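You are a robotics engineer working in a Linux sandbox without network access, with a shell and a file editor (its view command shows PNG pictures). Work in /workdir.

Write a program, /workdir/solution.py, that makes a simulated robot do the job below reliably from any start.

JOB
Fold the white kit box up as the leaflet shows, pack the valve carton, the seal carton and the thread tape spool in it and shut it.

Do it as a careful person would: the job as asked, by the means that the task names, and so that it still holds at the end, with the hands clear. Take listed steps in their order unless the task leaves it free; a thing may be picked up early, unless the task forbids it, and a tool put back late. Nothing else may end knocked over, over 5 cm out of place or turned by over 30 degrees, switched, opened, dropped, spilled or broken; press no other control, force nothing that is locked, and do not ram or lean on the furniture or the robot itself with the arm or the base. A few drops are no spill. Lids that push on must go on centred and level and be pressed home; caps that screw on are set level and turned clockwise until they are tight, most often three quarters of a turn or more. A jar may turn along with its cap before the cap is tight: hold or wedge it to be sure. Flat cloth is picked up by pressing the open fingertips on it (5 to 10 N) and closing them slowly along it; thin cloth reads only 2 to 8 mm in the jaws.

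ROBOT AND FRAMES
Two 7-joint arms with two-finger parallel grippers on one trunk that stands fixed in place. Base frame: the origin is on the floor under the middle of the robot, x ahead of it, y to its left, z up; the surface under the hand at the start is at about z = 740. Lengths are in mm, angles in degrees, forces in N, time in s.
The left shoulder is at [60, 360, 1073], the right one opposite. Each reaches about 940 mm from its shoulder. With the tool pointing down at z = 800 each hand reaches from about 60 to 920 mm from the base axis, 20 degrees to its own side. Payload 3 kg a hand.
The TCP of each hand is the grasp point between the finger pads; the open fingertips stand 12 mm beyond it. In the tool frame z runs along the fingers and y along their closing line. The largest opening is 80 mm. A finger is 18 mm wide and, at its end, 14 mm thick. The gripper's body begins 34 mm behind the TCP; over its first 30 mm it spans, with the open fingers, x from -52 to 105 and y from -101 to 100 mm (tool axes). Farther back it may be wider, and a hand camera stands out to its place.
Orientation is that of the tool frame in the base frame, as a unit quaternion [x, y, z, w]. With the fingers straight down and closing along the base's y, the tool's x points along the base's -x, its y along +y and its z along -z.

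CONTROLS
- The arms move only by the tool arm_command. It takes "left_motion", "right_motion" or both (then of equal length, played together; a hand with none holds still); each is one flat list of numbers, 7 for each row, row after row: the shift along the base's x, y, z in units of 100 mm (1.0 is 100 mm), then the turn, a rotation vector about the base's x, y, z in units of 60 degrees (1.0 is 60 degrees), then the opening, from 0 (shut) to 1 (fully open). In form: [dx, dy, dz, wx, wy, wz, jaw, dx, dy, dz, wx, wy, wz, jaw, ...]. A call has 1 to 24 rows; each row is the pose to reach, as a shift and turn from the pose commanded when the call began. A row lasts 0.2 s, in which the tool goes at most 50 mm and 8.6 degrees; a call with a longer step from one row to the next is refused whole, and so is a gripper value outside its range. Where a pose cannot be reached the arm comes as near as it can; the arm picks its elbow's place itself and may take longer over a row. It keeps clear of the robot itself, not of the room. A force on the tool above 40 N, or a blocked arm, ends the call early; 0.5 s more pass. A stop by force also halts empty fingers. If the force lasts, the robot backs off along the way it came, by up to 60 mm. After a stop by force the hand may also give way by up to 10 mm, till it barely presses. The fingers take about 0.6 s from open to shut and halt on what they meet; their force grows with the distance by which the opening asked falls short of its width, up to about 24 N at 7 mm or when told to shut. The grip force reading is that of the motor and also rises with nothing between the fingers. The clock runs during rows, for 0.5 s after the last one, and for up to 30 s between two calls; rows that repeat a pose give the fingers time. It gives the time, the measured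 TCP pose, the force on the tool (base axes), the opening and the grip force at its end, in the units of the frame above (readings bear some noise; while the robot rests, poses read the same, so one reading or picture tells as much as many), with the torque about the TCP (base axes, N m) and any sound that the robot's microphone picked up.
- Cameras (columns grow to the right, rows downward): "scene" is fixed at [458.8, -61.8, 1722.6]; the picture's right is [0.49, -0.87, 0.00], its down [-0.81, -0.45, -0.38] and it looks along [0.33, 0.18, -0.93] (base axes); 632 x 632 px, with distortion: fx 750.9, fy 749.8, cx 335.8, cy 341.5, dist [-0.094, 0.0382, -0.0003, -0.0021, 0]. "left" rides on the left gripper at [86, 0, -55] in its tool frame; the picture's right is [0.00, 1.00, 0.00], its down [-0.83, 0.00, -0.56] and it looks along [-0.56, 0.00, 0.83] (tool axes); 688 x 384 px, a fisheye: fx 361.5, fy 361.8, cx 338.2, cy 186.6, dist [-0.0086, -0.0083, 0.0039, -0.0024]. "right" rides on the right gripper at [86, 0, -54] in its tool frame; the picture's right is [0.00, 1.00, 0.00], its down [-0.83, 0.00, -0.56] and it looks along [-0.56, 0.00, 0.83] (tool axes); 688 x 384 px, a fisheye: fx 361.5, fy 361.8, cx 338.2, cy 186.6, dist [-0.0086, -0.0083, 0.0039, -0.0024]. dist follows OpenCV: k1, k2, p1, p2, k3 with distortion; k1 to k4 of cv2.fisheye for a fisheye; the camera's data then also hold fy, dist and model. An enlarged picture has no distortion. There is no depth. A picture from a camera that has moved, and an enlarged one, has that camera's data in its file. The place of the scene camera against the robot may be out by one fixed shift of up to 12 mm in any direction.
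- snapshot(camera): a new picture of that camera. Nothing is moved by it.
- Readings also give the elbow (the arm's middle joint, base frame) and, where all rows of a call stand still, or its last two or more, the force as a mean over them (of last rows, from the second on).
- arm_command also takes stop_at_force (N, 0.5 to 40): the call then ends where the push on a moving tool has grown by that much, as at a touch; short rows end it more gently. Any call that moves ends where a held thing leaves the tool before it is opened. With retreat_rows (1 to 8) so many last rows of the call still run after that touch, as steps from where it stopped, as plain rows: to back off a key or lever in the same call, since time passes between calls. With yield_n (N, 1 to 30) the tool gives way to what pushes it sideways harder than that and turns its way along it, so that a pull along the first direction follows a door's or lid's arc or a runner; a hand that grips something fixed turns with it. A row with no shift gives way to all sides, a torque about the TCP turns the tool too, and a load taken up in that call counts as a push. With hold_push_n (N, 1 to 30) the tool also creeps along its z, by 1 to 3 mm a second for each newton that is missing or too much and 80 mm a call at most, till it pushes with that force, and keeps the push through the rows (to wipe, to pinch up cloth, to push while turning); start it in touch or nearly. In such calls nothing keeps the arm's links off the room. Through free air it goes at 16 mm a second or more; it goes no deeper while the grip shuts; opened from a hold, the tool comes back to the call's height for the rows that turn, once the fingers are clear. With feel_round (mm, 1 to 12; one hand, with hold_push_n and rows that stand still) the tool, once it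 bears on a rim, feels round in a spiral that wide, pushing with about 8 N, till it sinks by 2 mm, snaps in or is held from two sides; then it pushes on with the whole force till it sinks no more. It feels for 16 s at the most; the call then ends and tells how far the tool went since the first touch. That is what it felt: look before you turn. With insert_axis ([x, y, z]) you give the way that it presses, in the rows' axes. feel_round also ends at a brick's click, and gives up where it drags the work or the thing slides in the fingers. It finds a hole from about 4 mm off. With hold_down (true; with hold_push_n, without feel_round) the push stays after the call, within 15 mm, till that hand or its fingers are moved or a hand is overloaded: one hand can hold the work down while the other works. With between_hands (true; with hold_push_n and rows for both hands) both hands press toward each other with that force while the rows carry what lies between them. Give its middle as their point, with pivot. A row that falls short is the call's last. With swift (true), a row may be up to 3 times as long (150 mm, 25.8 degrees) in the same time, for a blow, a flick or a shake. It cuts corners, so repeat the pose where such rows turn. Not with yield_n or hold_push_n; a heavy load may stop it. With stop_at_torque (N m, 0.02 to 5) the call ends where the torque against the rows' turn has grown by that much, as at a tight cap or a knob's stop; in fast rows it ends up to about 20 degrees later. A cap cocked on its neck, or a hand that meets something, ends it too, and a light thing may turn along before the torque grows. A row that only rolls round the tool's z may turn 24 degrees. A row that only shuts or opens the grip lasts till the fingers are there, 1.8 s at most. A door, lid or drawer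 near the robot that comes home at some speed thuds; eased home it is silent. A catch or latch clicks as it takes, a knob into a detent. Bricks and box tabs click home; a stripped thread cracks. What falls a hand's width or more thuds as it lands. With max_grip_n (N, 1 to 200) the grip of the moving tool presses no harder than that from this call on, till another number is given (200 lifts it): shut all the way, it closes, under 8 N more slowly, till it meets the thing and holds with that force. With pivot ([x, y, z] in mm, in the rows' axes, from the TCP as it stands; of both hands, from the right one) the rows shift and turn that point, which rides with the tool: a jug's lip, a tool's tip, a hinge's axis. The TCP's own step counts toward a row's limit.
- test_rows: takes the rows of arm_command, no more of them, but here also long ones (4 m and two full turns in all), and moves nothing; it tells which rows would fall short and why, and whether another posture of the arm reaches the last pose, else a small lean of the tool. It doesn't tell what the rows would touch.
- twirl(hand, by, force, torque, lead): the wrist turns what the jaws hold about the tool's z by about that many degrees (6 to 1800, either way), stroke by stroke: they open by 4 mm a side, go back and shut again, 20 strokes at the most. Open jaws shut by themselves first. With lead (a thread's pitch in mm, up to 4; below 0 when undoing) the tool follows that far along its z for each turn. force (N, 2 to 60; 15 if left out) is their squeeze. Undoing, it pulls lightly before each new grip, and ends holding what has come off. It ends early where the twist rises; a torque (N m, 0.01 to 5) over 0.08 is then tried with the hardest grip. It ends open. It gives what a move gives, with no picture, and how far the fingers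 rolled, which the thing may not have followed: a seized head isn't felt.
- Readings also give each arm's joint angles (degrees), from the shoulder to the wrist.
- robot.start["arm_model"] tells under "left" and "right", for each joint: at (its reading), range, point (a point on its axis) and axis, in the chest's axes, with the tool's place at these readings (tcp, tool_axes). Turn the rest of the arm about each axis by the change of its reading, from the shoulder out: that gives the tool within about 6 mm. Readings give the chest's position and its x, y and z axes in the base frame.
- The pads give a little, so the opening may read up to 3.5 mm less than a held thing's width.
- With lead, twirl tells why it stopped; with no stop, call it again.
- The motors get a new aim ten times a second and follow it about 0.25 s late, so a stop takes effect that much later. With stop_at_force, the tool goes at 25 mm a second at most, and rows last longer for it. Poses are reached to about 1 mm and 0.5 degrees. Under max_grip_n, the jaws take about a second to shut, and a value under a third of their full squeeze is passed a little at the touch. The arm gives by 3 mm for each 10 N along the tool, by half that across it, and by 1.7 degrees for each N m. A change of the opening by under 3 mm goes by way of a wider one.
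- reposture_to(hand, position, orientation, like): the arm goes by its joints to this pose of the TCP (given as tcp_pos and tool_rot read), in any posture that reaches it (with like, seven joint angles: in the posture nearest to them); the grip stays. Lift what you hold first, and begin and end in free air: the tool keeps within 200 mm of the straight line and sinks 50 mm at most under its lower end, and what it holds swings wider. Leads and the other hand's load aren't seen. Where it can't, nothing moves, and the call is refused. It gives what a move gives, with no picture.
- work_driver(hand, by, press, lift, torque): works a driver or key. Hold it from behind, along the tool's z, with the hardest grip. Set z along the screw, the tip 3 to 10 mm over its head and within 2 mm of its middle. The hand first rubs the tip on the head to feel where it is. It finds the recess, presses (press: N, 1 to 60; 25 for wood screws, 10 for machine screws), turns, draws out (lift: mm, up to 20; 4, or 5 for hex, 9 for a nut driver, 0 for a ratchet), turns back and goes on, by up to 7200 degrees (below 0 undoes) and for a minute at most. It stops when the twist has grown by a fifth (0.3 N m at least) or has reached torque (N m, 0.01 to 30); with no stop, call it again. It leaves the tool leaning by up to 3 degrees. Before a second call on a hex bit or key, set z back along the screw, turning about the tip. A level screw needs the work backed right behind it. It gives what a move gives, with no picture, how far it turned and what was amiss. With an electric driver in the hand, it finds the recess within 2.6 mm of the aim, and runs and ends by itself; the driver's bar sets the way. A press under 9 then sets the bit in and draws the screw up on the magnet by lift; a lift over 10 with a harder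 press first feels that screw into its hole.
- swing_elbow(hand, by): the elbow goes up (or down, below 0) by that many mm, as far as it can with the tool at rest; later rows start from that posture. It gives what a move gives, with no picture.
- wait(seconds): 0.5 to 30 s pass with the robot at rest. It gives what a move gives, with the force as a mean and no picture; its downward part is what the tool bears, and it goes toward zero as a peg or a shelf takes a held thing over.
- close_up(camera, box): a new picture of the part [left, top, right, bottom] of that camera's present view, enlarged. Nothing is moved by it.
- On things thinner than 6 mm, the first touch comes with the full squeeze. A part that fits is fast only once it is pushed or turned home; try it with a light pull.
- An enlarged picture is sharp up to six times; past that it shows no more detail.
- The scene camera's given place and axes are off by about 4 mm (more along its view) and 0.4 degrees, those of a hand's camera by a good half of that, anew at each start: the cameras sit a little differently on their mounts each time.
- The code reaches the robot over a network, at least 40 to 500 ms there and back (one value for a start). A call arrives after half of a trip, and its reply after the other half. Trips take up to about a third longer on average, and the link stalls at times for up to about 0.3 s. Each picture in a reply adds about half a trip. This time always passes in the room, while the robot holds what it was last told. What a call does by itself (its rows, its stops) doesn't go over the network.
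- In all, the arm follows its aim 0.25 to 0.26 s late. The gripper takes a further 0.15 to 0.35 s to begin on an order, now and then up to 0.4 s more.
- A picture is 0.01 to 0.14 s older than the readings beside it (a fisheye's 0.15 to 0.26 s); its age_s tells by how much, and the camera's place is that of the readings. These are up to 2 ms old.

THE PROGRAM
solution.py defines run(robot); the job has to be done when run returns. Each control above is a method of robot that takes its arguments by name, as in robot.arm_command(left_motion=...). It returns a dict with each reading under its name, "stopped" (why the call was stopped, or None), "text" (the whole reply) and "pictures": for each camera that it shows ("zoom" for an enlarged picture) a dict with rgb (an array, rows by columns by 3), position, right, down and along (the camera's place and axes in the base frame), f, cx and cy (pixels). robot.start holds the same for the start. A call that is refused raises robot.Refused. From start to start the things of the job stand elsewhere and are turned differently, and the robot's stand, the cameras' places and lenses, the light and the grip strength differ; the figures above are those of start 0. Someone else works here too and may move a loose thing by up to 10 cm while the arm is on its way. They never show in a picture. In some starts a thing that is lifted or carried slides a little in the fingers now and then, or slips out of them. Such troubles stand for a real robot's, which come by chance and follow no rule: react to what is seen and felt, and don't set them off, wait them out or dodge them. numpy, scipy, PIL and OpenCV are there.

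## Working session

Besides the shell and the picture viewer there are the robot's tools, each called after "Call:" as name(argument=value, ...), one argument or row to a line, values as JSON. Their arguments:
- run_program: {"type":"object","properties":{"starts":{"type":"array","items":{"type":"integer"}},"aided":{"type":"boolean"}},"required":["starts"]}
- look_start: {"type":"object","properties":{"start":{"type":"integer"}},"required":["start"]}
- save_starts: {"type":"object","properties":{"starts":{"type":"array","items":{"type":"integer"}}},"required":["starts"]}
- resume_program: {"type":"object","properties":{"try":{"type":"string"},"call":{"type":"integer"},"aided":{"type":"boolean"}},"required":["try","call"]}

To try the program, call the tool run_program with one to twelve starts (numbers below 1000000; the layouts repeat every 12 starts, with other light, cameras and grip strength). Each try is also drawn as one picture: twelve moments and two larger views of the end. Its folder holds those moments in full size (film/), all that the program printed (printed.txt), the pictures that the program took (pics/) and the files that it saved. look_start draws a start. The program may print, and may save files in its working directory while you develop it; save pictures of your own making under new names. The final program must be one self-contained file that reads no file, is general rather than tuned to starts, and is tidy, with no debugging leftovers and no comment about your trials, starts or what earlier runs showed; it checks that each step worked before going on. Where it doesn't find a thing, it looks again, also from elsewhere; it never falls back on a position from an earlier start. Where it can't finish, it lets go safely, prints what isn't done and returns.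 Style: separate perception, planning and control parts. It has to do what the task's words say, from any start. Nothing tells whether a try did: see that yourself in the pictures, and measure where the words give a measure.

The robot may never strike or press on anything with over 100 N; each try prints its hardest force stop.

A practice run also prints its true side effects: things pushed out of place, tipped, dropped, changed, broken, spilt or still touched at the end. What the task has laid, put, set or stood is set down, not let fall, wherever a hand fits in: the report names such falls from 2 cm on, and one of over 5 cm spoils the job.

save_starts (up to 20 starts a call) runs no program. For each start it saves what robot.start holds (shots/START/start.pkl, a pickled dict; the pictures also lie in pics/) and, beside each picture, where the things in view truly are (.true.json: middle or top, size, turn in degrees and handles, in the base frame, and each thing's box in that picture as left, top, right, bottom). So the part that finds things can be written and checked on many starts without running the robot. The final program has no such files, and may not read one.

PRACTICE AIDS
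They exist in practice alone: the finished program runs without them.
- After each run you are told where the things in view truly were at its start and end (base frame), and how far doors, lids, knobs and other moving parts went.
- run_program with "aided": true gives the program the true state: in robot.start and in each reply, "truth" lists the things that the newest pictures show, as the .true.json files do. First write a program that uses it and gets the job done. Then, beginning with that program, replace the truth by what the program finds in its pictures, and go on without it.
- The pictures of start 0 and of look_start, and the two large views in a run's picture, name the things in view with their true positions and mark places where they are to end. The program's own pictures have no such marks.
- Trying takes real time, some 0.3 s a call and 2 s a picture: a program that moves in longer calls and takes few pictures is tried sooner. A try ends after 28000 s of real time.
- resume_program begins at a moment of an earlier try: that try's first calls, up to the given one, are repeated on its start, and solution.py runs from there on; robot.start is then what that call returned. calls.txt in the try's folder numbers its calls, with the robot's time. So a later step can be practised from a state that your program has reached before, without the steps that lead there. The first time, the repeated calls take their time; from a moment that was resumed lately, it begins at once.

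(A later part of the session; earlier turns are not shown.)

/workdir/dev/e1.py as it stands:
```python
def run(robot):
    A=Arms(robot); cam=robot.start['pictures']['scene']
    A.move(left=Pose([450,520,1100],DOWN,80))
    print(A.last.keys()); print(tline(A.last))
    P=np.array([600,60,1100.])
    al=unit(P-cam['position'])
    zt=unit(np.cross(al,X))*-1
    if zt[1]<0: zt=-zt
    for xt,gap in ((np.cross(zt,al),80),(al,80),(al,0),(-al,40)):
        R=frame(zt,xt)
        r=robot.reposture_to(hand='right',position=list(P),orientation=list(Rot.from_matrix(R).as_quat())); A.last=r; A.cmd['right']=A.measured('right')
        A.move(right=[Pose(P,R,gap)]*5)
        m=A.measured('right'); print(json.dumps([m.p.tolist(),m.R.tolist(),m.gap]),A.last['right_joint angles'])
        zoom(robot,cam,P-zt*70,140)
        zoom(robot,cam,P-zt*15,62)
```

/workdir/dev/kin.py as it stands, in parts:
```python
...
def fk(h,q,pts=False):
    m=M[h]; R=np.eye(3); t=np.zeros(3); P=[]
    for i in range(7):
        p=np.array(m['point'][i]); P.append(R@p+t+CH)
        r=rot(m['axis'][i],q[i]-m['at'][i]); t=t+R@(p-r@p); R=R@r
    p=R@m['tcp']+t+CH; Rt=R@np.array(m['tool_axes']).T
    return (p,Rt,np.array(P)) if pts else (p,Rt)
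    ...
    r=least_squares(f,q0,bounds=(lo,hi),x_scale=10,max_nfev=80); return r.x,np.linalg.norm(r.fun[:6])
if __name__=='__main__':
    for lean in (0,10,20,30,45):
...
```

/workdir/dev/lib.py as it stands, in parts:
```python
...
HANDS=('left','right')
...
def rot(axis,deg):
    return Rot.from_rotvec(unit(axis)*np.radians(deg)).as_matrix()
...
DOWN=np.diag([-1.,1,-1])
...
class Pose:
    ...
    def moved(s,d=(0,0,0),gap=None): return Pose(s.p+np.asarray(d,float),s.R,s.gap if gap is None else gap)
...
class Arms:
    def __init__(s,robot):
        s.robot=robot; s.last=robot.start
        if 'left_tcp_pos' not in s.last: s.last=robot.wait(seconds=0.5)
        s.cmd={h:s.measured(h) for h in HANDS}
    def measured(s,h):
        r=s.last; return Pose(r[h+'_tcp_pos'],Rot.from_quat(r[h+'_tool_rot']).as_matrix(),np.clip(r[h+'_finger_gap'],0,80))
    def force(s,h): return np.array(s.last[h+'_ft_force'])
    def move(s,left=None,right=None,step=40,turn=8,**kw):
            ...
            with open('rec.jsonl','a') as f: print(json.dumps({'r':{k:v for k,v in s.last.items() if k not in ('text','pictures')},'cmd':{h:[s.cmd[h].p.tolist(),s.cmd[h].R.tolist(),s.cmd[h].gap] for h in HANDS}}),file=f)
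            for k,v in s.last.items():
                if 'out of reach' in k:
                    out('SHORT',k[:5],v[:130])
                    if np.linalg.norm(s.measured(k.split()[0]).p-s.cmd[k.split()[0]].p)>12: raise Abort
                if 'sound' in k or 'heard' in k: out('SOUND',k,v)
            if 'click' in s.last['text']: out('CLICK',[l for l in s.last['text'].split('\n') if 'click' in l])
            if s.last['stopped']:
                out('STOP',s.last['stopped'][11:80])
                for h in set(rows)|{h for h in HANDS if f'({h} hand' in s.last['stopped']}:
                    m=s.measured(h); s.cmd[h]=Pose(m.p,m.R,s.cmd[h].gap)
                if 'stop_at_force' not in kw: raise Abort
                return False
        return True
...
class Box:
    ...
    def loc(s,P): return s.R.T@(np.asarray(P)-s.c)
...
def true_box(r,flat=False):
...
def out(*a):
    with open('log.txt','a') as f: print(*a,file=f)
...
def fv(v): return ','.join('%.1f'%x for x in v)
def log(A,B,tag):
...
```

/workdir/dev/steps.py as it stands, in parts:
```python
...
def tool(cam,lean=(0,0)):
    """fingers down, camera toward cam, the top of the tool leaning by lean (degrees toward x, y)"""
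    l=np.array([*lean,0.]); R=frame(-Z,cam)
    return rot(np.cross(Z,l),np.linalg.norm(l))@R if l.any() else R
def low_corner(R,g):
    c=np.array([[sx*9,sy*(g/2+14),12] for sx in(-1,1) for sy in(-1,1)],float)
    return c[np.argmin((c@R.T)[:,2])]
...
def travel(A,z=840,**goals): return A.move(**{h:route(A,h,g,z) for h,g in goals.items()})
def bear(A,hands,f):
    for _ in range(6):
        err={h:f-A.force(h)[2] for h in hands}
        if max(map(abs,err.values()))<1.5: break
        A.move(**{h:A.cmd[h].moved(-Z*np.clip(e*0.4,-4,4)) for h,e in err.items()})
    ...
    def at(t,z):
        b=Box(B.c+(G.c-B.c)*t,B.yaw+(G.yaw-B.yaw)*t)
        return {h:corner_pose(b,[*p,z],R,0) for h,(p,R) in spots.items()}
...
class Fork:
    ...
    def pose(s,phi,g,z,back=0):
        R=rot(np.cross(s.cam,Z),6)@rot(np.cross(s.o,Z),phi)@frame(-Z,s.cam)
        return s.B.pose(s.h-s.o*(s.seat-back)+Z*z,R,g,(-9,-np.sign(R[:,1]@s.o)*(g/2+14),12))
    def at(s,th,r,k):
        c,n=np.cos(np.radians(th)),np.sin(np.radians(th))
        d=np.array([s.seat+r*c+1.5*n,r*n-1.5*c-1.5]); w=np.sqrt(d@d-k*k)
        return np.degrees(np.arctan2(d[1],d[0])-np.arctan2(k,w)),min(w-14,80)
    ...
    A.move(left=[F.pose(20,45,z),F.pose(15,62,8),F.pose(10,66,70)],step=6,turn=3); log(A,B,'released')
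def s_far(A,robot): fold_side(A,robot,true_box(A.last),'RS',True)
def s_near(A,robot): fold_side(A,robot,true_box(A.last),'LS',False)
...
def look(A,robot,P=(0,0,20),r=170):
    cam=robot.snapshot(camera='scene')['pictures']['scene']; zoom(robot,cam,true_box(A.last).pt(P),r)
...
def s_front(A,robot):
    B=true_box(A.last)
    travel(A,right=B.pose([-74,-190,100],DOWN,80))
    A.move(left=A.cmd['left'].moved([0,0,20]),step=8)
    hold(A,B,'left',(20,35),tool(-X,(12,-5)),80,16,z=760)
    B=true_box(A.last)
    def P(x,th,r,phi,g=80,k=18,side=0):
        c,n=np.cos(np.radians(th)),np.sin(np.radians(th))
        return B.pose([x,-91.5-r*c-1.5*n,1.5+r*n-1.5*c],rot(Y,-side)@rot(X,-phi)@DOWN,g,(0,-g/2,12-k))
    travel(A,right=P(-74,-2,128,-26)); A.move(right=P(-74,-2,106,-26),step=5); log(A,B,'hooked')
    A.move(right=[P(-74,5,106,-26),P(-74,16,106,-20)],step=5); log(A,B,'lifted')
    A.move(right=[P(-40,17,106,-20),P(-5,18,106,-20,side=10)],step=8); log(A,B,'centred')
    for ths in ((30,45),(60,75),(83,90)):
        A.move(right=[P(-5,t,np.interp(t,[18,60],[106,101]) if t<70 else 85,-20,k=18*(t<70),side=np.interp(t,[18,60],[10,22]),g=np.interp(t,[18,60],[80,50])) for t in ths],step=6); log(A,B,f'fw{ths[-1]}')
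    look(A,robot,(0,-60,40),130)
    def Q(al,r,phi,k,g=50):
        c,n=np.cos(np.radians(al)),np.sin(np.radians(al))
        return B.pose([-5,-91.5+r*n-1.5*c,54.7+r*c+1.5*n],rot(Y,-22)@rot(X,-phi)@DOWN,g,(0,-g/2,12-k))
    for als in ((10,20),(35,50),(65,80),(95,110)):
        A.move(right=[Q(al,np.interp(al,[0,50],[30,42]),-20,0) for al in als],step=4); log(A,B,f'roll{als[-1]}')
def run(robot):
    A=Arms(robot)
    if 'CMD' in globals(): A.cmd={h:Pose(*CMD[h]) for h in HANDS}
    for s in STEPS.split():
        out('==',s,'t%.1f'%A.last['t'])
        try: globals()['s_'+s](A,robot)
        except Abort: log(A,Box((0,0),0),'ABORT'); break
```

```bash
cd /workdir; ./L; ls runs/024*/pics
```

```text
/workdir/runs/024_start3 13:42
== front #56
hold     #60 |l F-5.7,1.8,15.5 e1.5,0.2,6.2 g79.1 |r g77.6 | box 574,170,741 yaw 1 tilt 0 LS=77.5 RS=66.4 LFE=77.2 FW=0.5 RW=0.7
hooked   #62 |l F-5.3,1.1,16.8 e1.9,0.1,6.0 |r g77.6 | box 575,170,741 yaw 1 tilt 0 RFE=77.0
lifted   #63 |l F-4.3,1.6,16.7 e2.0,0.1,6.0 |r F-0.0,-1.5,-1.1 g77.9 | FW=11.1 WT=5.3 IW=4.5
centred  #64 |l F-1.8,-0.2,16.2 e2.8,-0.1,5.9 |r g77.6 | box 576,169,741 yaw 1 tilt 0 FW=13.3 WT=6.8 IW=5.8
fw45     #65 |l F-2.3,1.2,16.6 e2.9,-0.1,5.9 |r g61.5 | FW=39.8 WT=7.7 IW=6.8
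fw75     #66 |l F-1.7,0.3,15.4 e2.9,-0.1,5.9 |r F-1.1,-1.1,-1.0 | LS=74.4 RS=65.1 LFE=83.5 RFE=80.8 FW=71.7 WT=5.8 IW=5.0
SHORT right row 3 (row 3: the arm would meet the other arm; short by 4.0 mm and 0.0 degrees)
fw90     #67 |l F-1.1,-0.4,15.7 e2.9,-0.1,5.9 |r F-0.0,-2.1,0.2 e-1.4,-9.9,0.3 | RS=64.5 LFE=86.4 RFE=84.9 FW=80.2 WT=5.3 IW=4.5
SHORT right row 1 (row 1: the arm would meet the other arm; short by 3.0 mm and 0.0 degrees)
ABORT    #70 |l F-1.4,0.0,15.4 e2.9,-0.0,5.9 |r F0.9,-1.2,-0.9 e-1.3,-21.4,-1.0 g50.7 |
095_scene.json
095_scene.png
096_zoom.json
096_zoom.png
```

```bash
cd /workdir; cat > dev/clear.py <<'EOF'
from kin import *
import json,glob
from scipy.spatial import cKDTree
def boxpts(x,y,z,s=5):
    g=np.stack(np.meshgrid(*[np.linspace(a,b,max(2,int((b-a)/s)+1)) for a,b in (x,y,z)]),-1).reshape(-1,3); return g
def cyl(r,z0,z1):
    return np.array([[r*np.cos(a),r*np.sin(a),z] for a in np.linspace(0,6.28,50) for z in np.linspace(z0,z1,int((z1-z0)/5))])
def parts(g): return dict(fing=np.vstack([boxpts((-9,9),(g/2,g/2+20),(-34,12)),boxpts((-9,9),(-g/2-20,-g/2),(-34,12))]),body=boxpts((-20,20),(-101,101),(-110,-34)),block=boxpts((-52,-30),(-16,16),(-84,-45)),cam=boxpts((75,105),(-13,13),(-82,-48)),wrist=cyl(45,-290,-112))
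def world(h,p,R,g,q):
    W={k:v@R.T+p for k,v in parts(g).items()}
    P=fk(h,q,True)[2]; W['fore']=np.linspace(P[3],P[4],60)
    return W
def report(L,Rr):
    res=[]
    for a in L:
        t=cKDTree(L[a])
        for b in Rr: res.append((t.query(Rr[b])[0].min()-55*((a=='fore')+(b=='fore')),a,b))
    return ' '.join('%s-%s %.0f'%(a,b,d) for d,a,b in sorted(res)[:4])
if __name__=='__main__':
  import sys
  for run in sys.argv[1:]:
    for l in open(glob.glob(f'/workdir/runs/{int(run):03d}*/rec.jsonl')[0]):
        r=json.loads(l)['r']; st=any('other arm' in str(v) for v in r.values())
        W=[world(h,np.array(r[h+'_tcp_pos']),Rot.from_quat(r[h+'_tool_rot']).as_matrix(),r[h+'_finger_gap'],r[h+'_joint angles']) for h in HANDS]
        if np.linalg.norm(np.subtract(r['left_tcp_pos'],r['right_tcp_pos']))>330: continue
        s=report(*W)
        if st or r['stopped'] or int(s.split()[1])<40: print(run,r['t'],'STALL' if st else 'STOP' if r['stopped'] else '',s)
EOF
cd dev; python clear.py 17 20 22 24
```

```text
17 66.9  block-body 33 body-block 37 body-body 43 body-fing 48
17 100.4  block-body 33 body-block 37 body-body 42 body-fing 48
17 162.0  block-body 29 body-body 30 body-block 31 body-fing 42
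17 162.8  block-body 29 body-body 30 body-block 31 body-fing 42
17 164.7  body-body 21 block-body 28 body-block 29 body-fing 37
17 166.1 STOP body-body 13 block-body 23 body-block 24 body-fing 28
17 167.1 STOP body-body 8 block-body 26 body-fing 27 body-block 27
20 111.5 STOP body-block 57 body-wrist 68 body-body 70 body-fing 85
20 124.8 STALL body-body 55 cam-block 62 fore-wrist 64 cam-wrist 79
20 126.3 STALL body-body 55 cam-block 62 fore-wrist 64 cam-wrist 80
20 128.4 STALL body-body 50 cam-block 61 fore-wrist 65 cam-wrist 78
22 144.1  body-body 29 wrist-body 43 body-fing 56 cam-body 57
22 146.2  body-body 31 wrist-body 46 body-fing 59 cam-body 61
22 147.3 STALL body-body 31 wrist-body 46 body-fing 58 cam-body 62
24 166.3  body-fing 36 body-body 54 wrist-body 67 body-block 84
24 167.7 STALL body-fing 28 body-body 52 wrist-body 57 fore-body 73
24 169.7 STALL body-fing 27 body-body 52 wrist-body 57 fore-body 73
```

View /workdir/runs/024_start3/pics/096_zoom.png

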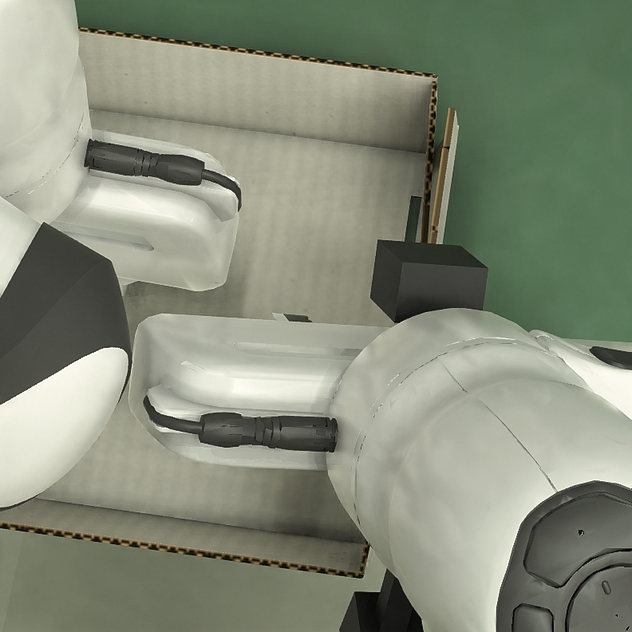

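```bash
cd /workdir; python - <<'EOF'
s=open('dev/steps.py').read()
a=s.index("    for ths in ((30,45),(60,75),(83,90)):"); b=s.index('def run(')
s=s[:a]+'''    A.move(right=[P(-15,t,np.interp(t,[18,60],[106,101]),-20,side=10,g=np.interp(t,[18,60],[80,40])) for t in (30,45,60,75)],step=8); log(A,B,'fw75')
    A.move(right=[P(-15,t,103,-20,side=10,g=50) for t in (60,45)]+[P(-15,40,135,-20,side=10,g=50),P(-15,40,135,-20,side=10,g=50).moved([0,-50,30])],step=15); log(A,B,'let')
def s_roll(A,robot):
    B=true_box(A.last)
    def T(y,z,phi,k,g=52,side=18,back=14): return B.pose([-8,y,z],rot(Y,-side)@rot(X,-phi)@DOWN,g,(0,g/2+back,12-k))
    def W(th): return T(-91.5-111*np.cos(np.radians(th))-1.5,1.5+111*np.sin(np.radians(th)),-20,12)
    def Q(al,r,phi,k,**kw):
        c,n=np.cos(np.radians(al)),np.sin(np.radians(al)); return T(-91.5+r*n-1.5*c,54.7+r*c+1.5*n,phi,k,**kw)
    A.move(right=[W(35).moved([0,-25,40]),W(35).moved([0,-25,0])])
    A.move(right=[W(t) for t in (35,50,65,80,90)],step=8); log(A,B,'fw90')
    for qs in ([Q(20,46,-20,0)],[Q(35,46,-20,0),Q(50,46,-20,0)],[Q(65,46,-15,0),Q(80,46,-12,0)],[Q(90,47,-8,0),Q(100,48,-8,0)]):
        A.move(right=qs,step=4); log(A,B,'roll')
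    A.move(left=[A.cmd['left'].moved([0,0,20]),A.cmd['left'].moved([0,60,90]),A.cmd['left'].moved([0,220,150])],step=20); log(A,B,'unheld')
    look(A,robot,(0,-60,40),130)
    for y,z,g in ((-58,46,40),(-60,36,36),(-64,27,31),(-72,22,22),(-78,22,15),(-83,22,8),(-87,22,0)):
        A.move(right=[T(y,z,0,0,g,0,0)]*2,step=4,turn=4); log(A,B,f'pinch{g} G{A.last["right_grasp_force"]:.0f}')
    A.move(right=[T(-72,22,0,0,30,0,0)]*3+[T(-72,80,0,0,30,0,0),T(-200,150,0,0,30,0,0)]); log(A,B,'off')
'''+s[b:]
s=s.replace("(20,35),tool(-X,(12,-5))","(35,42),tool(-X,(12,-5))").replace("P(-5,18,106,-20,side=10)","P(-15,18,106,-20,side=10)")
open('dev/steps.py','w').write(s)
EOF
./B "front roll look" 22 56
```

```text
(no output)
```

Call:
resume_program(
  try="022_start3",
  call=56,
  aided=true,
)

```text
start 3: the program ran to its end; ended at 191 s after 22 calls; force stops 1, the hardest at 47 N; side effects: kit box inner is still touched; picture: runs/025_start3/film.png
truly, at the start (base frame, mm): white kit box middle [703.0, 162.0, 741.0], turned 24.0 degrees; valve carton middle [843.0, -149.0, 750.0], turned -60.0 degrees; white kit box inside top [703.0, 164.0, 743.0], turned 24.0 degrees; seal carton middle [715.0, -105.0, 750.0], turned -107.0 degrees; thread tape spool middle [709.0, -192.0, 749.0], turned -99.0 degrees; white kit box left back ear middle [553.0, 224.0, 741.0], turned to 0.0 degrees (shut 90.0, open 0.0); white kit box left lid wing middle [515.0, 335.0, 741.0], turned to 0.0 degrees (shut 90.0, open 0.0); white kit box back wall middle [656.0, 270.0, 741.0], turned to -0.0 degrees (shut 90.0, open 0.0); white kit box lid middle [610.0, 374.0, 741.0], turned to -0.0 degrees (shut 90.0, open 0.0); white kit box left side middle [600.0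, 116.0, 741.0], turned to -0.0 degrees (shut 90.0, open 0.0); white kit box lid flap middle [566.0, 473.0, 741.0], turned to 0.0 degrees (shut 90.0, open 0.0); white kit box right back ear middle [759.0, 315.0, 741.0], turned to 0.0 degrees (shut 90.0, open 0.0); white kit box right lid wing middle [703.0, 418.0, 741.0], turned to 0.0 degrees (shut 90.0, open 0.0); white kit box left front ear middle [648.0, 9.0, 741.0], turned to -0.0 degrees (shut 90.0, open 0.0); white kit box right side middle [807.0, 208.0, 741.0], turned to -0.0 degrees (shut 90.0, open 0.0); white kit box front wall middle [751.0, 54.0, 741.0], turned to -0.0 degrees (shut 90.0, open 0.0)
truly, at the end (base frame, mm): white kit box middle [578.0, 173.0, 741.0], turned 1.0 degrees; valve carton middle [843.0, -149.0, 750.0], turned -60.0 degrees; white kit box inside top [578.0, 174.0, 743.0], turned 1.0 degrees; seal carton middle [715.0, -105.0, 750.0], turned -107.0 degrees; thread tape spool middle [709.0, -192.0, 749.0], turned -99.0 degrees; white kit box wall top middle [580.0, 93.0, 795.0], turned to 56.1 degrees (shut 90.0, open 0.0); white kit box inner wall middle [579.0, 121.0, 801.0], turned to 16.3 degrees (shut 90.0, open 0.0); white kit box front wall middle [580.0, 85.0, 768.0], turned to 98.9 degrees (shut 90.0, open 0.0); white kit box left front ear middle [505.0, 105.0, 772.0], turned to 138.1 degrees (shut 90.0, open 0.0); white kit box right front ear middle [655.0, 109.0, 772.0], turned to 139.4 degrees (shut 90.0, open 0.0); white kit box left side middle [484.0, 171.0, 767.0], turned to 74.9 degrees (shut 90.0, open 0.0); white kit box right side middle [672.0, 175.0, 767.0], turned to 73.5 degrees (shut 90.0, open 0.0); white kit box lid flap middle [570.0, 512.0,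 742.0], turned to 0.3 degrees (shut 90.0, open 0.0); white kit box lid middle [573.0, 404.0, 742.0], turned to -0.0 degrees (shut 90.0, open 0.0); white kit box right lid wing middle [676.0, 410.0, 742.0], turned to 0.6 degrees (shut 90.0, open 0.0); white kit box back wall middle [575.0, 291.0, 741.0], turned to 0.0 degrees (shut 90.0, open 0.0)
truly, parts that move: white kit box left back ear turns from 90 (shut) to 0 (open) degrees: 0 at the start, 0 to 0 on the way, 0 at the end; white kit box left lid wing turns from 90 (shut) to 0 (open) degrees: 0 at the start, 0 to 0.1 on the way, 0.1 at the end; white kit box back wall turns from 90 (shut) to 0 (open) degrees: -0 at the start, -0.6 to 0.1 on the way, 0 at the end; white kit box lid turns from 90 (shut) to 0 (open) degrees: -0 at the start, -0.1 to 0.4 on the way, -0 at the end; white kit box left side turns from 90 (shut) to 0 (open) degrees: -0 at the start, -0 to 77.6 on the way, 74.9 at the end; white kit box lid flap turns from 90 (shut) to 0 (open) degrees: 0 at the start, 0 to 0.3 on the way, 0.3 at the end; white kit box right back ear turns from 90 (shut) to 0 (open) degrees: 0 at the start, 0 to 0 on the way, -0 at the end; white kit box right lid wing turns from 90 (shut) to 0 (open) degrees: 0 at the start, 0 to 0.7 on the way, 0.6 at the end
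```

```bash
cd /workdir; ./L; ls runs/025*/pics
```

```text
/workdir/runs/025_start3 13:44
== front #56
hold     #60 |l F-4.9,1.6,15.9 e1.0,-0.4,6.0 |r g77.6 | box 574,170,741 yaw 1 tilt 0 LS=77.5 RS=66.4 LFE=77.2 FW=0.5 RW=0.7
hooked   #62 |l F-4.8,0.4,16.5 e1.2,-0.3,5.9 |r g77.6 |
lifted   #63 |l F-3.7,0.5,16.8 e1.2,-0.3,5.9 |r g77.7 | box 575,170,741 yaw 1 tilt 0 RFE=77.0 FW=11.0 WT=5.4 IW=4.5
centred  #64 |l F-3.3,0.6,17.1 e1.8,-0.8,6.1 |r g77.7 | FW=13.1 WT=6.4 IW=5.4
fw75     #65 |l F-2.1,0.6,16.0 e1.9,-1.0,6.1 |r F-0.0,-1.6,0.1 g40.8 | box 576,170,741 yaw 1 tilt 0 LS=74.5 RS=64.9 LFE=84.1 RFE=81.5 FW=73.2
let      #66 |l F-1.7,0.8,14.5 e2.0,-0.9,6.1 |r | LFE=77.2 FW=33.8 WT=1.4 IW=1.4
== roll #66
fw90     #68 |l F-2.6,0.6,15.9 e2.1,-0.9,6.1 |r | LS=73.1 RS=63.8 LFE=88.9 RFE=88.7 FW=88.0 WT=5.7 IW=4.7
roll     #69 |l F-2.6,0.8,15.1 e2.1,-0.9,6.1 |r F-0.2,-1.9,2.1 | LFE=102.4 RFE=98.4 FW=93.8 WT=7.6 IW=6.4
roll     #70 |l F-2.2,1.8,14.9 e2.1,-0.9,6.1 |r F-1.6,-0.2,5.1 e-0.0,2.1,3.1 | LS=70.7 LFE=123.6 RFE=113.0 FW=98.6 WT=22.9 IW=13.6
roll     #71 |l F-1.1,0.2,13.8 e2.1,-0.9,6.1 |r F2.6,-0.1,9.5 e1.1,2.0,7.6 | LS=69.6 RS=68.4 LFE=128.5 RFE=129.2 FW=100.3 WT=44.8 IW=14.2
roll     #72 |l F-0.2,-0.6,14.1 e2.1,-1.0,6.2 |r F-6.5,-5.1,29.5 e1.1,1.8,18.9 rot2 | LS=71.7 RS=71.0 LFE=134.8 RFE=135.6 FW=101.3 WT=46.7 IW=18.5
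unheld   #73 |l |r F-5.2,-3.8,26.4 e1.5,2.6,16.9 rot2 | LS=73.3 RS=73.1 LFE=139.8 RFE=140.0 WT=50.8
pinch40 G0 #76 |l |r F-2.5,-0.2,23.6 e2.8,3.3,14.1 rot2 | box 577,171,741 yaw 1 tilt 0 LS=74.8 RS=74.6 LFE=142.9 RFE=143.0 FW=100.6 WT=53.9
pinch36 G0 #77 |l |r F-3.5,-1.2,38.2 e2.6,5.3,23.1 rot2 | LS=75.6 RS=75.5 LFE=144.6 RFE=144.8 WT=55.2
STOP row 2 (right hand): the force on the tool passed its limit at 47 N (t
ABORT    #78 |l |r F-0.6,0.4,6.1 g32.6 | box 578,172,741 yaw 1 tilt 0 LS=75.1 RS=73.6 LFE=138.3 RFE=139.9 FW=98.9 WT=56.2 IW=16.4
103_scene.json
103_scene.png
104_zoom.json
104_zoom.png
```

```bash
cd /workdir; python - <<'EOF'
s=open('dev/steps.py').read()
s=s.replace("def s_far(",'''def crease_side(A,robot,name):
    B=true_box(A.last); F=Fork(B,name,0,Y,66)
    travel(A,800,left=F.pose(10,80,40,22)); A.move(left=[F.pose(10,80,9,22),F.pose(10,80,7,0)],step=8); log(A,B,'hooked')
    A.move(left=[F.pose(10,80,-6)],step=4); bear(A,['left'],20); log(A,B,'seated')
    z=A.cmd['left'].p[2]-F.pose(10,80,0).p[2]
    for keys in (((75,42,18),(90,43,18),(100,44,18)),((112,28,0),(122,30,0),(135,31,0)),((145,32,0),),((155,33,0),)):
        A.move(left=[F.pose(*F.at(*k),z) for k in keys],step=3,turn=2); log(A,B,f'{keys[-1][0]} G{A.last["left_grasp_force"]:.0f}')
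    A.last=robot.wait(seconds=8); log(A,B,'held')
    A.move(left=[F.pose(24,45,z),F.pose(15,74,8),F.pose(10,78,70)],step=6,turn=3); log(A,B,'released')
def s_far2(A,robot): crease_side(A,robot,'RS')
def s_near2(A,robot): crease_side(A,robot,'LS')
def s_far(''')
open('dev/steps.py','w').write(s)
EOF
./B "far2 near2 fears front roll look" 20 38
```

```text
(no output)
```

Call:
resume_program(
  try="020_start3",
  call=38,
  aided=true,
)

```text
start 3: the program ran to its end; ended at 106 s after 6 calls; force stops 1, the hardest at 40 N; side effects: kit box is still touched; kit box right side is still touched; picture: runs/026_start3/film.png
truly, at the start (base frame, mm): white kit box middle [703.0, 162.0, 741.0], turned 24.0 degrees; valve carton middle [843.0, -149.0, 750.0], turned -60.0 degrees; white kit box inside top [703.0, 164.0, 743.0], turned 24.0 degrees; seal carton middle [715.0, -105.0, 750.0], turned -107.0 degrees; thread tape spool middle [709.0, -192.0, 749.0], turned -99.0 degrees; white kit box left back ear middle [553.0, 224.0, 741.0], turned to 0.0 degrees (shut 90.0, open 0.0); white kit box left lid wing middle [515.0, 335.0, 741.0], turned to 0.0 degrees (shut 90.0, open 0.0); white kit box back wall middle [656.0, 270.0, 741.0], turned to -0.0 degrees (shut 90.0, open 0.0); white kit box lid middle [610.0, 374.0, 741.0], turned to -0.0 degrees (shut 90.0, open 0.0); white kit box left side middle [600.0, 116.0, 741.0], turned to -0.0 degrees (shut 90.0, open 0.0); white kit box lid flap middle [566.0, 473.0, 741.0], turned to 0.0 degrees (shut 90.0, open 0.0); white kit box right back ear middle [759.0, 315.0, 741.0], turned to 0.0 degrees (shut 90.0, open 0.0); white kit box right lid wing middle [703.0, 418.0, 741.0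], turned to 0.0 degrees (shut 90.0, open 0.0); white kit box left front ear middle [648.0, 9.0, 741.0], turned to -0.0 degrees (shut 90.0, open 0.0); white kit box right side middle [807.0, 208.0, 741.0], turned to -0.0 degrees (shut 90.0, open 0.0); white kit box front wall middle [751.0, 54.0, 741.0], turned to -0.0 degrees (shut 90.0, open 0.0)
truly, at the end (base frame, mm): white kit box middle [576.0, 169.0, 741.0], turned 1.0 degrees; valve carton middle [843.0, -149.0, 750.0], turned -60.0 degrees; white kit box inside top [576.0, 171.0, 743.0], turned 1.0 degrees; seal carton middle [715.0, -105.0, 750.0], turned -107.0 degrees; thread tape spool middle [709.0, -192.0, 749.0], turned -99.0 degrees; white kit box right side middle [668.0, 170.0, 767.0], turned to 77.0 degrees (shut 90.0, open 0.0); white kit box right back ear middle [666.0, 288.0, 767.0], turned to -0.0 degrees (shut 90.0, open 0.0); white kit box left front ear middle [485.0, 50.0, 767.0], turned to 0.0 degrees (shut 90.0, open 0.0); white kit box right front ear middle [670.0, 53.0, 767.0], turned to 0.0 degrees (shut 90.0, open 0.0); white kit box back wall middle [574.0, 287.0, 741.0], turned to 0.0 degrees (shut 90.0, open 0.0); white kit box front wall middle [577.0, 51.0, 742.0], turned to 0.1 degrees (shut 90.0, open 0.0); white kit box left side middle [483.0, 168.0, 768.0], turned to 77.3 degrees (shut 90.0, open 0.0); white kit box wall top middle [578.0, 21.0, 742.0], turned to 0.1 degrees (shut 90.0, open 0.0); white kit box inner wall middle [578.0, -9.0, 742.0], turned to 0.0 degrees (shut 90.0, open 0.0); white kit box left back ear middle [482.0, 285.0, 767.0], turned to 0.0 degrees (shut 90.0, open 0.0); white kit box right lid wing middle [675.0, 405.0, 742.0], turned to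 0.7 degrees (shut 90.0, open 0.0)
truly, parts that move: white kit box left back ear turns from 90 (shut) to 0 (open) degrees: 0 at the start, 0 to 0 on the way, 0 at the end; white kit box left lid wing turns from 90 (shut) to 0 (open) degrees: 0 at the start, 0 to 0.1 on the way, 0.1 at the end; white kit box back wall turns from 90 (shut) to 0 (open) degrees: -0 at the start, -0 to 0.1 on the way, 0 at the end; white kit box lid turns from 90 (shut) to 0 (open) degrees: -0 at the start, -0 to -0 on the way, -0 at the end; white kit box left side turns from 90 (shut) to 0 (open) degrees: -0 at the start, -0 to 77.4 on the way, 77.3 at the end; white kit box lid flap turns from 90 (shut) to 0 (open) degrees: 0 at the start, 0 to 0 on the way, 0 at the end; white kit box right back ear turns from 90 (shut) to 0 (open) degrees: 0 at the start, 0 to 0 on the way, -0 at the end; white kit box right lid wing turns from 90 (shut) to 0 (open) degrees: 0 at the start, 0 to 0.7 on the way, 0.7 at the end
```

```bash
cd /workdir; ./L; ls runs/026*/pics
```

```text
/workdir/runs/026_start3 13:45
== far2 #38
hooked   #40 |l |r | box 575,169,742 yaw 1 tilt 0 LS=77.4 RS=65.9 RW=0.7
seated   #43 |l F0.7,6.2,19.3 e1.4,0.4,8.7 |r | box 575,169,741 yaw 1 tilt 0
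STOP row 5 (left hand): the force on the tool passed its limit at 40 N (th
ABORT    #44 |l F-1.5,0.4,3.3 g66.0 |r | box 576,169,741 yaw 1 tilt 0 RS=76.9ls: cannot access 'runs/026*/pics': No such file or directory
```

```bash
cd /workdir; python - <<'EOF'
import json,glob
for run in ('016','026'):
  rs=[json.loads(l)['r'] for l in open(glob.glob(f'runs/{run}*/rec.jsonl')[0])]
  for r in rs[:9]: print(r['t'],r['left_joint angles'],r['left_tcp_pos'],r['left_ft_force'],r['left_ft_torque'],r['left_finger_gap'])
EOF
```

```text
23.1 [-12.0, 39.5, 31.3, 118.0, -23.0, 44.5, -58.2] [552.2, 168.7, 764.2] [-3.8, 0.5, 12.3] [-0.02, -0.51, 0.02] 54.9
25.1 [-11.9, 40.0, 31.3, 117.2, -22.8, 45.0, -58.4] [555.7, 168.3, 763.8] [0.1, 0.2, 10.5] [-0.01, -0.55, -0.03] 51.1
26.7 [-11.8, 40.4, 31.2, 116.6, -22.8, 45.4, -58.6] [557.8, 167.9, 763.5] [0.0, 0.6, 12.0] [0.01, -0.52, 0.08] 45.8
27.9 [-11.5, 40.5, 31.0, 116.3, -23.0, 45.5, -58.4] [558.9, 167.9, 762.8] [-1.5, 0.5, 11.8] [0.0, -0.43, 0.06] 42.6
29.6 [-11.4, 40.9, 31.0, 115.6, -22.9, 46.0, -58.6] [561.4, 167.4, 762.5] [0.3, 0.6, 10.9] [0.03, -0.4, 0.02] 38.7
30.8 [-11.5, 40.3, 31.0, 116.7, -23.1, 45.1, -58.4] [558.2, 168.0, 763.3] [2.3, 2.1, 12.0] [-0.04, -0.46, 0.01] 45.6
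31.9 [-11.7, 39.8, 31.2, 117.4, -22.9, 45.2, -58.4] [553.7, 168.4, 764.0] [-1.6, 0.4, 11.8] [-0.03, -0.53, 0.0] 52.8
32.9 [-12.1, 39.4, 31.5, 117.8, -22.5, 45.1, -58.7] [552.5, 168.0, 767.0] [-0.2, -0.7, 1.4] [0.03, -0.08, 0.01] 57.3
34.1 [-11.9, 38.8, 31.3, 119.1, -23.0, 43.8, -58.0] [548.6, 168.3, 765.7] [4.7, -1.5, 13.4] [-0.1, -0.74, -0.04] 70.4
98.6 [-6.6, 40.0, 24.2, 109.7, -46.6, 32.8, -38.8] [669.3, 178.4, 798.8] [-0.2, 0.0, 0.2] [0.03, -0.03, 0.01] 79.9
100.8 [-4.3, 41.4, 21.0, 112.4, -50.5, 28.4, -34.0] [647.3, 177.7, 766.4] [-0.8, -0.3, 0.0] [-0.03, 0.0, 0.02] 79.9
102.5 [-4.6, 42.2, 21.5, 111.6, -49.6, 29.3, -35.4] [647.8, 177.4, 762.3] [-1.1, 5.1, 15.7] [-0.03, 0.75, -0.22] 79.4
103.5 [-4.8, 42.3, 21.7, 111.6, -49.4, 29.3, -35.7] [647.8, 177.4, 762.1] [-1.4, 3.9, 17.8] [-0.08, 0.85, -0.18] 79.7
104.5 [-4.7, 42.3, 21.6, 111.6, -49.4, 29.4, -35.6] [647.6, 177.4, 762.1] [0.6, 6.2, 19.3] [-0.01, 0.88, -0.24] 79.4
106.2 [-2.3, 40.1, 18.2, 114.7, -54.8, 24.1, -29.8] [641.2, 176.7, 765.4] [-1.5, 0.4, 3.3] [-0.07, 0.22, -0.04] 66.0
```

```bash
cd /workdir; cat >> dev/steps.py <<'EOF'
def s_probe(A,robot):
    for f,seat,y,phi in ((19,66,0,10),(19,66,35,10),(19,76,0,10),(19,76,35,10),(19,50,35,10),(19,66,0,18),(19,66,-35,18),(11,66,0,10),(11,66,35,18),(19,66,0,10)):
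        name='RS' if true_box(A.last).c[0]>578 else 'LS'
        B=true_box(A.last); F=Fork(B,name,y,Y,seat)
        travel(A,840,left=F.pose(phi,80,40,22)); A.move(left=[F.pose(phi,80,9,22),F.pose(phi,80,7,0)],step=8)
        A.move(left=[F.pose(phi,80,3-f*.5)],step=4); bear(A,['left'],f)
        A.last=robot.wait(seconds=1); m=A.measured('left'); c=m.R@low_corner(m.R,m.gap); Fm=A.force('left'); T=np.array(A.last['left_ft_torque'])*1000
        cop=np.array([(c[2]*Fm[0]-T[1])/Fm[2],(T[0]+c[2]*Fm[1])/Fm[2]])
        B=true_box(A.last)
        s=f'{name} f{f} s{seat} y{y} phi{phi} corner {fv(B.loc(m.p+c))} cop-corner {fv(cop-c[:2])} ->'
        z=A.cmd['left'].p[2]-F.pose(phi,80,0).p[2]
        for g in (56,80,56,80,56,80):
            try: A.move(left=F.pose(phi,g,z),step=2); s+=' %.0f'%(true_box(A.last).c[0]-B.c[0])
            except Abort: s+=' STOP%d'%g
        out(s)
        A.move(left=[F.pose(phi,80,9,5),F.pose(phi,80,70,20)],step=10)
EOF
sed -i "s/out('STOP',s.last\['stopped'\]\[11:80\])/out('STOP',s.last['stopped'][11:32])/" dev/lib.py; ./B "probe" 20 38
```

```text
(no output)
```

Call:
resume_program(
  try="020_start3",
  call=38,
  aided=true,
)

```text
start 3: the program ran to its end; ended at 338 s after 122 calls; force stops 5, the hardest at 40 N; side effects: none; picture: runs/027_start3/film.png
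truly, at the start (base frame, mm): white kit box middle [703.0, 162.0, 741.0], turned 24.0 degrees; valve carton middle [843.0, -149.0, 750.0], turned -60.0 degrees; white kit box inside top [703.0, 164.0, 743.0], turned 24.0 degrees; seal carton middle [715.0, -105.0, 750.0], turned -107.0 degrees; thread tape spool middle [709.0, -192.0, 749.0], turned -99.0 degrees; white kit box left back ear middle [553.0, 224.0, 741.0], turned to 0.0 degrees (shut 90.0, open 0.0); white kit box left lid wing middle [515.0, 335.0, 741.0], turned to 0.0 degrees (shut 90.0, open 0.0); white kit box back wall middle [656.0, 270.0, 741.0], turned to -0.0 degrees (shut 90.0, open 0.0); white kit box lid middle [610.0, 374.0, 741.0], turned to -0.0 degrees (shut 90.0, open 0.0); white kit box left side middle [600.0, 116.0, 741.0], turned to -0.0 degrees (shut 90.0, open 0.0); white kit box lid flap middle [566.0, 473.0, 741.0], turned to 0.0 degrees (shut 90.0, open 0.0); white kit box right back ear middle [759.0, 315.0, 741.0], turned to 0.0 degrees (shut 90.0, open 0.0); white kit box right lid wing middle [703.0, 418.0, 741.0], turned to 0.0 degrees (shut 90.0, open 0.0); white kit box left front ear middle [648.0, 9.0, 741.0], turned to -0.0 degrees (shut 90.0, open 0.0); white kit box right side middle [807.0, 208.0, 741.0], turned to -0.0 degrees (shut 90.0, open 0.0); white kit box front wall middle [751.0, 54.0, 741.0], turned to -0.0 degrees (shut 90.0, open 0.0)
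truly, at the end (base frame, mm): white kit box middle [578.0, 164.0, 742.0], turned -4.0 degrees; valve carton middle [843.0, -149.0, 750.0], turned -60.0 degrees; white kit box inside top [578.0, 166.0, 743.0], turned -4.0 degrees; seal carton middle [715.0, -105.0, 750.0], turned -107.0 degrees; thread tape spool middle [709.0, -192.0, 749.0], turned -99.0 degrees; white kit box left side middle [485.0, 170.0, 768.0], turned to 77.4 degrees (shut 90.0, open 0.0); white kit box left front ear middle [477.0, 53.0, 767.0], turned to -0.0 degrees (shut 90.0, open 0.0); white kit box left back ear middle [494.0, 288.0, 767.0], turned to 0.0 degrees (shut 90.0, open 0.0); white kit box back wall middle [586.0, 282.0, 742.0], turned to -0.0 degrees (shut 90.0, open 0.0); white kit box inner wall middle [565.0, -13.0, 742.0], turned to 0.0 degrees (shut 90.0, open 0.0); white kit box wall top middle [567.0, 16.0, 742.0], turned to 0.1 degrees (shut 90.0, open 0.0); white kit box front wall middle [569.0, 46.0, 742.0], turned to 0.0 degrees (shut 90.0, open 0.0); white kit box right side middle [675.0, 157.0, 766.0], turned to 64.6 degrees (shut 90.0, open 0.0); white kit box right back ear middle [683.0, 275.0, 765.0], turned to -0.0 degrees (shut 90.0, open 0.0); white kit box left lid wing middle [491.0, 405.0, 742.0], turned to 0.0 degrees (shut 90.0, open 0.0); white kit box right front ear middle [667.0, 40.0, 765.0], turned to 0.0 degrees (shut 90.0, open 0.0)
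truly, parts that move: white kit box left back ear turns from 90 (shut) to 0 (open) degrees: 0 at the start, 0 to 0 on the way, 0 at the end; white kit box left lid wing turns from 90 (shut) to 0 (open) degrees: 0 at the start, 0 to 0.1 on the way, 0 at the end; white kit box back wall turns from 90 (shut) to 0 (open) degrees: -0 at the start, -0 to 0.3 on the way, -0 at the end; white kit box lid turns from 90 (shut) to 0 (open) degrees: -0 at the start, -0.3 to -0 on the way, 0 at the end; white kit box left side turns from 90 (shut) to 0 (open) degrees: -0 at the start, -0 to 122.9 on the way, 77.4 at the end; white kit box lid flap turns from 90 (shut) to 0 (open) degrees: 0 at the start, 0 to 0 on the way, 0 at the end; white kit box right back ear turns from 90 (shut) to 0 (open) degrees: 0 at the start, 0 to 0 on the way, -0 at the end; white kit box right lid wing turns from 90 (shut) to 0 (open) degrees: 0 at the start, 0 to 0.7 on the way, 0.7 at the end
```

```bash
cd /workdir; ./L
```

```text
/workdir/runs/027_start3 13:49
== probe #38
STOP row 2 (left hand): th
LS f19 s66 y0 phi10 corner -21.5,-0.8,1.2 cop-corner -4.8,0.2 -> -0 3 -0 3 0 STOP80
RS f19 s66 y35 phi10 corner 19.0,34.1,1.4 cop-corner 7.6,-0.4 -> 2 -1 1 -2 0 -2
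STOP row 4 (left hand): th
STOP row 4 (left hand): th
RS f19 s76 y0 phi10 corner 16.3,-0.8,1.3 cop-corner 7.3,0.1 -> 1 -1 STOP56 -1 STOP56 -4
LS f19 s76 y35 phi10 corner -9.4,35.4,1.4 cop-corner 0.2,-0.5 -> -0 1 -0 1 -0 1
STOP row 4 (left hand): th
LS f19 s50 y35 phi10 corner -36.7,35.0,1.4 cop-corner -6.2,-1.2 -> -0 3 -1 STOP80 2 2
LS f19 s66 y0 phi18 corner -21.9,0.7,0.3 cop-corner -1.2,-1.5 -> -1 0 -0 -1 -1 -1
LS f19 s66 y-35 phi18 corner -22.8,-34.7,0.3 cop-corner 1.0,0.2 -> -0 -0 -1 1 1 1
LS f11 s66 y0 phi10 corner -21.9,0.6,1.2 cop-corner -1.5,-3.0 -> 1 3 2 4 1 5
LS f11 s66 y35 phi18 corner -21.2,35.2,1.0 cop-corner 1.2,-1.7 -> -0 3 1 4 2 6
STOP row 3 (left hand): th
LS f19 s66 y0 phi10 corner -22.4,-0.3,0.9 cop-corner -4.6,-1.1 -> -1 2 1 3 0 STOP80
```

```bash
cd /workdir; python - <<'EOF'
s=open('dev/steps.py').read()
s=s[:s.index('def s_probe')]
s=s.replace("rot(np.cross(s.cam,Z),6)","rot(np.cross(s.cam,Z),11)")
s=s.replace("""    A.move(left=[F.pose(10,80,-6)],step=4); bear(A,['left'],20); log(A,B,'seated')
    z=A.cmd['left'].p[2]-F.pose(10,80,0).p[2]
    for keys in (((75,42,18),(90,43,18),(100,44,18)),""","""    A.move(left=[F.pose(10,80,-1),F.pose(17,80,-8)],step=4,turn=2); bear(A,['left'],19); log(A,B,'seated')
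    z=A.cmd['left'].p[2]-F.pose(17,80,0).p[2]
    for keys in (((78,46,18),(90,45,18),(100,45,18)),""")
open('dev/steps.py','w').write(s)
EOF
./B "far2 near2 fears front roll look" 20 38
```

```text
(no output)
```

Call:
resume_program(
  try="020_start3",
  call=38,
  aided=true,
)

```text
start 3: the program ran to its end; ended at 105 s after 5 calls; force stops 1, the hardest at 40 N; side effects: kit box is still touched; kit box right side is still touched; picture: runs/028_start3/film.png
truly, at the start (base frame, mm): white kit box middle [703.0, 162.0, 741.0], turned 24.0 degrees; valve carton middle [843.0, -149.0, 750.0], turned -60.0 degrees; white kit box inside top [703.0, 164.0, 743.0], turned 24.0 degrees; seal carton middle [715.0, -105.0, 750.0], turned -107.0 degrees; thread tape spool middle [709.0, -192.0, 749.0], turned -99.0 degrees; white kit box left back ear middle [553.0, 224.0, 741.0], turned to 0.0 degrees (shut 90.0, open 0.0); white kit box left lid wing middle [515.0, 335.0, 741.0], turned to 0.0 degrees (shut 90.0, open 0.0); white kit box back wall middle [656.0, 270.0, 741.0], turned to -0.0 degrees (shut 90.0, open 0.0); white kit box lid middle [610.0, 374.0, 741.0], turned to -0.0 degrees (shut 90.0, open 0.0); white kit box left side middle [600.0, 116.0, 741.0], turned to -0.0 degrees (shut 90.0, open 0.0); white kit box lid flap middle [566.0, 473.0, 741.0], turned to 0.0 degrees (shut 90.0, open 0.0); white kit box right back ear middle [759.0, 315.0, 741.0], turned to 0.0 degrees (shut 90.0, open 0.0); white kit box right lid wing middle [703.0, 418.0, 741.0], turned to 0.0 degrees (shut 90.0, open 0.0); white kit box left front ear middle [648.0, 9.0, 741.0], turned to -0.0 degrees (shut 90.0, open 0.0); white kit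 box right side middle [807.0, 208.0, 741.0], turned to -0.0 degrees (shut 90.0, open 0.0); white kit box front wall middle [751.0, 54.0, 741.0], turned to -0.0 degrees (shut 90.0, open 0.0)
truly, at the end (base frame, mm): white kit box middle [575.0, 169.0, 741.0], turned 1.0 degrees; valve carton middle [843.0, -149.0, 750.0], turned -60.0 degrees; white kit box inside top [575.0, 171.0, 743.0], turned 1.0 degrees; seal carton middle [715.0, -105.0, 750.0], turned -107.0 degrees; thread tape spool middle [709.0, -192.0, 749.0], turned -99.0 degrees; white kit box right side middle [669.0, 170.0, 767.0], turned to 73.2 degrees (shut 90.0, open 0.0); white kit box right back ear middle [667.0, 288.0, 767.0], turned to -0.0 degrees (shut 90.0, open 0.0); white kit box left front ear middle [484.0, 50.0, 767.0], turned to 0.0 degrees (shut 90.0, open 0.0); white kit box right front ear middle [671.0, 53.0, 767.0], turned to 0.0 degrees (shut 90.0, open 0.0); white kit box back wall middle [573.0, 287.0, 741.0], turned to 0.0 degrees (shut 90.0, open 0.0); white kit box front wall middle [577.0, 51.0, 742.0], turned to 0.1 degrees (shut 90.0, open 0.0); white kit box left side middle [483.0, 168.0, 768.0], turned to 77.3 degrees (shut 90.0, open 0.0); white kit box wall top middle [577.0, 21.0, 742.0], turned to 0.1 degrees (shut 90.0, open 0.0); white kit box inner wall middle [577.0, -9.0, 742.0], turned to 0.0 degrees (shut 90.0, open 0.0); white kit box left back ear middle [481.0, 285.0, 767.0], turned to 0.0 degrees (shut 90.0, open 0.0); white kit box right lid wing middle [674.0, 405.0, 742.0], turned to 0.7 degrees (shut 90.0, open 0.0)
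truly, parts that move: white kit box left back ear turns from 90 (shut) to 0 (open) degrees: 0 at the start, 0 to 0 on the way, 0 at the end; white kit box left lid wing turns from 90 (shut) to 0 (open) degrees: 0 at the start, 0 to 0.1 on the way, 0.1 at the end; white kit box back wall turns from 90 (shut) to 0 (open) degrees: -0 at the start, -0 to -0 on the way, 0 at the end; white kit box lid turns from 90 (shut) to 0 (open) degrees: -0 at the start, -0 to -0 on the way, -0 at the end; white kit box left side turns from 90 (shut) to 0 (open) degrees: -0 at the start, -0 to 77.4 on the way, 77.3 at the end; white kit box lid flap turns from 90 (shut) to 0 (open) degrees: 0 at the start, 0 to 0 on the way, 0 at the end; white kit box right back ear turns from 90 (shut) to 0 (open) degrees: 0 at the start, 0 to 0 on the way, -0 at the end; white kit box right lid wing turns from 90 (shut) to 0 (open) degrees: 0 at the start, 0 to 0.7 on the way, 0.7 at the end
```

```bash
cd /workdir; ./L; ls runs/028*/pics
```

```text
/workdir/runs/028_start3 13:50
== far2 #38
hooked   #40 |l |r | box 575,169,742 yaw 1 tilt 0 LS=77.4 RS=65.9 RW=0.7
seated   #42 |l F0.7,3.5,19.9 e1.6,0.3,8.3 g78.9 |r | box 575,169,741 yaw 1 tilt 0 RS=67.2
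STOP row 2 (left hand): th
ABORT    #43 |l F-1.0,0.2,3.8 g72.2 |r | RS=73.0ls: cannot access 'runs/028*/pics': No such file or directory
```

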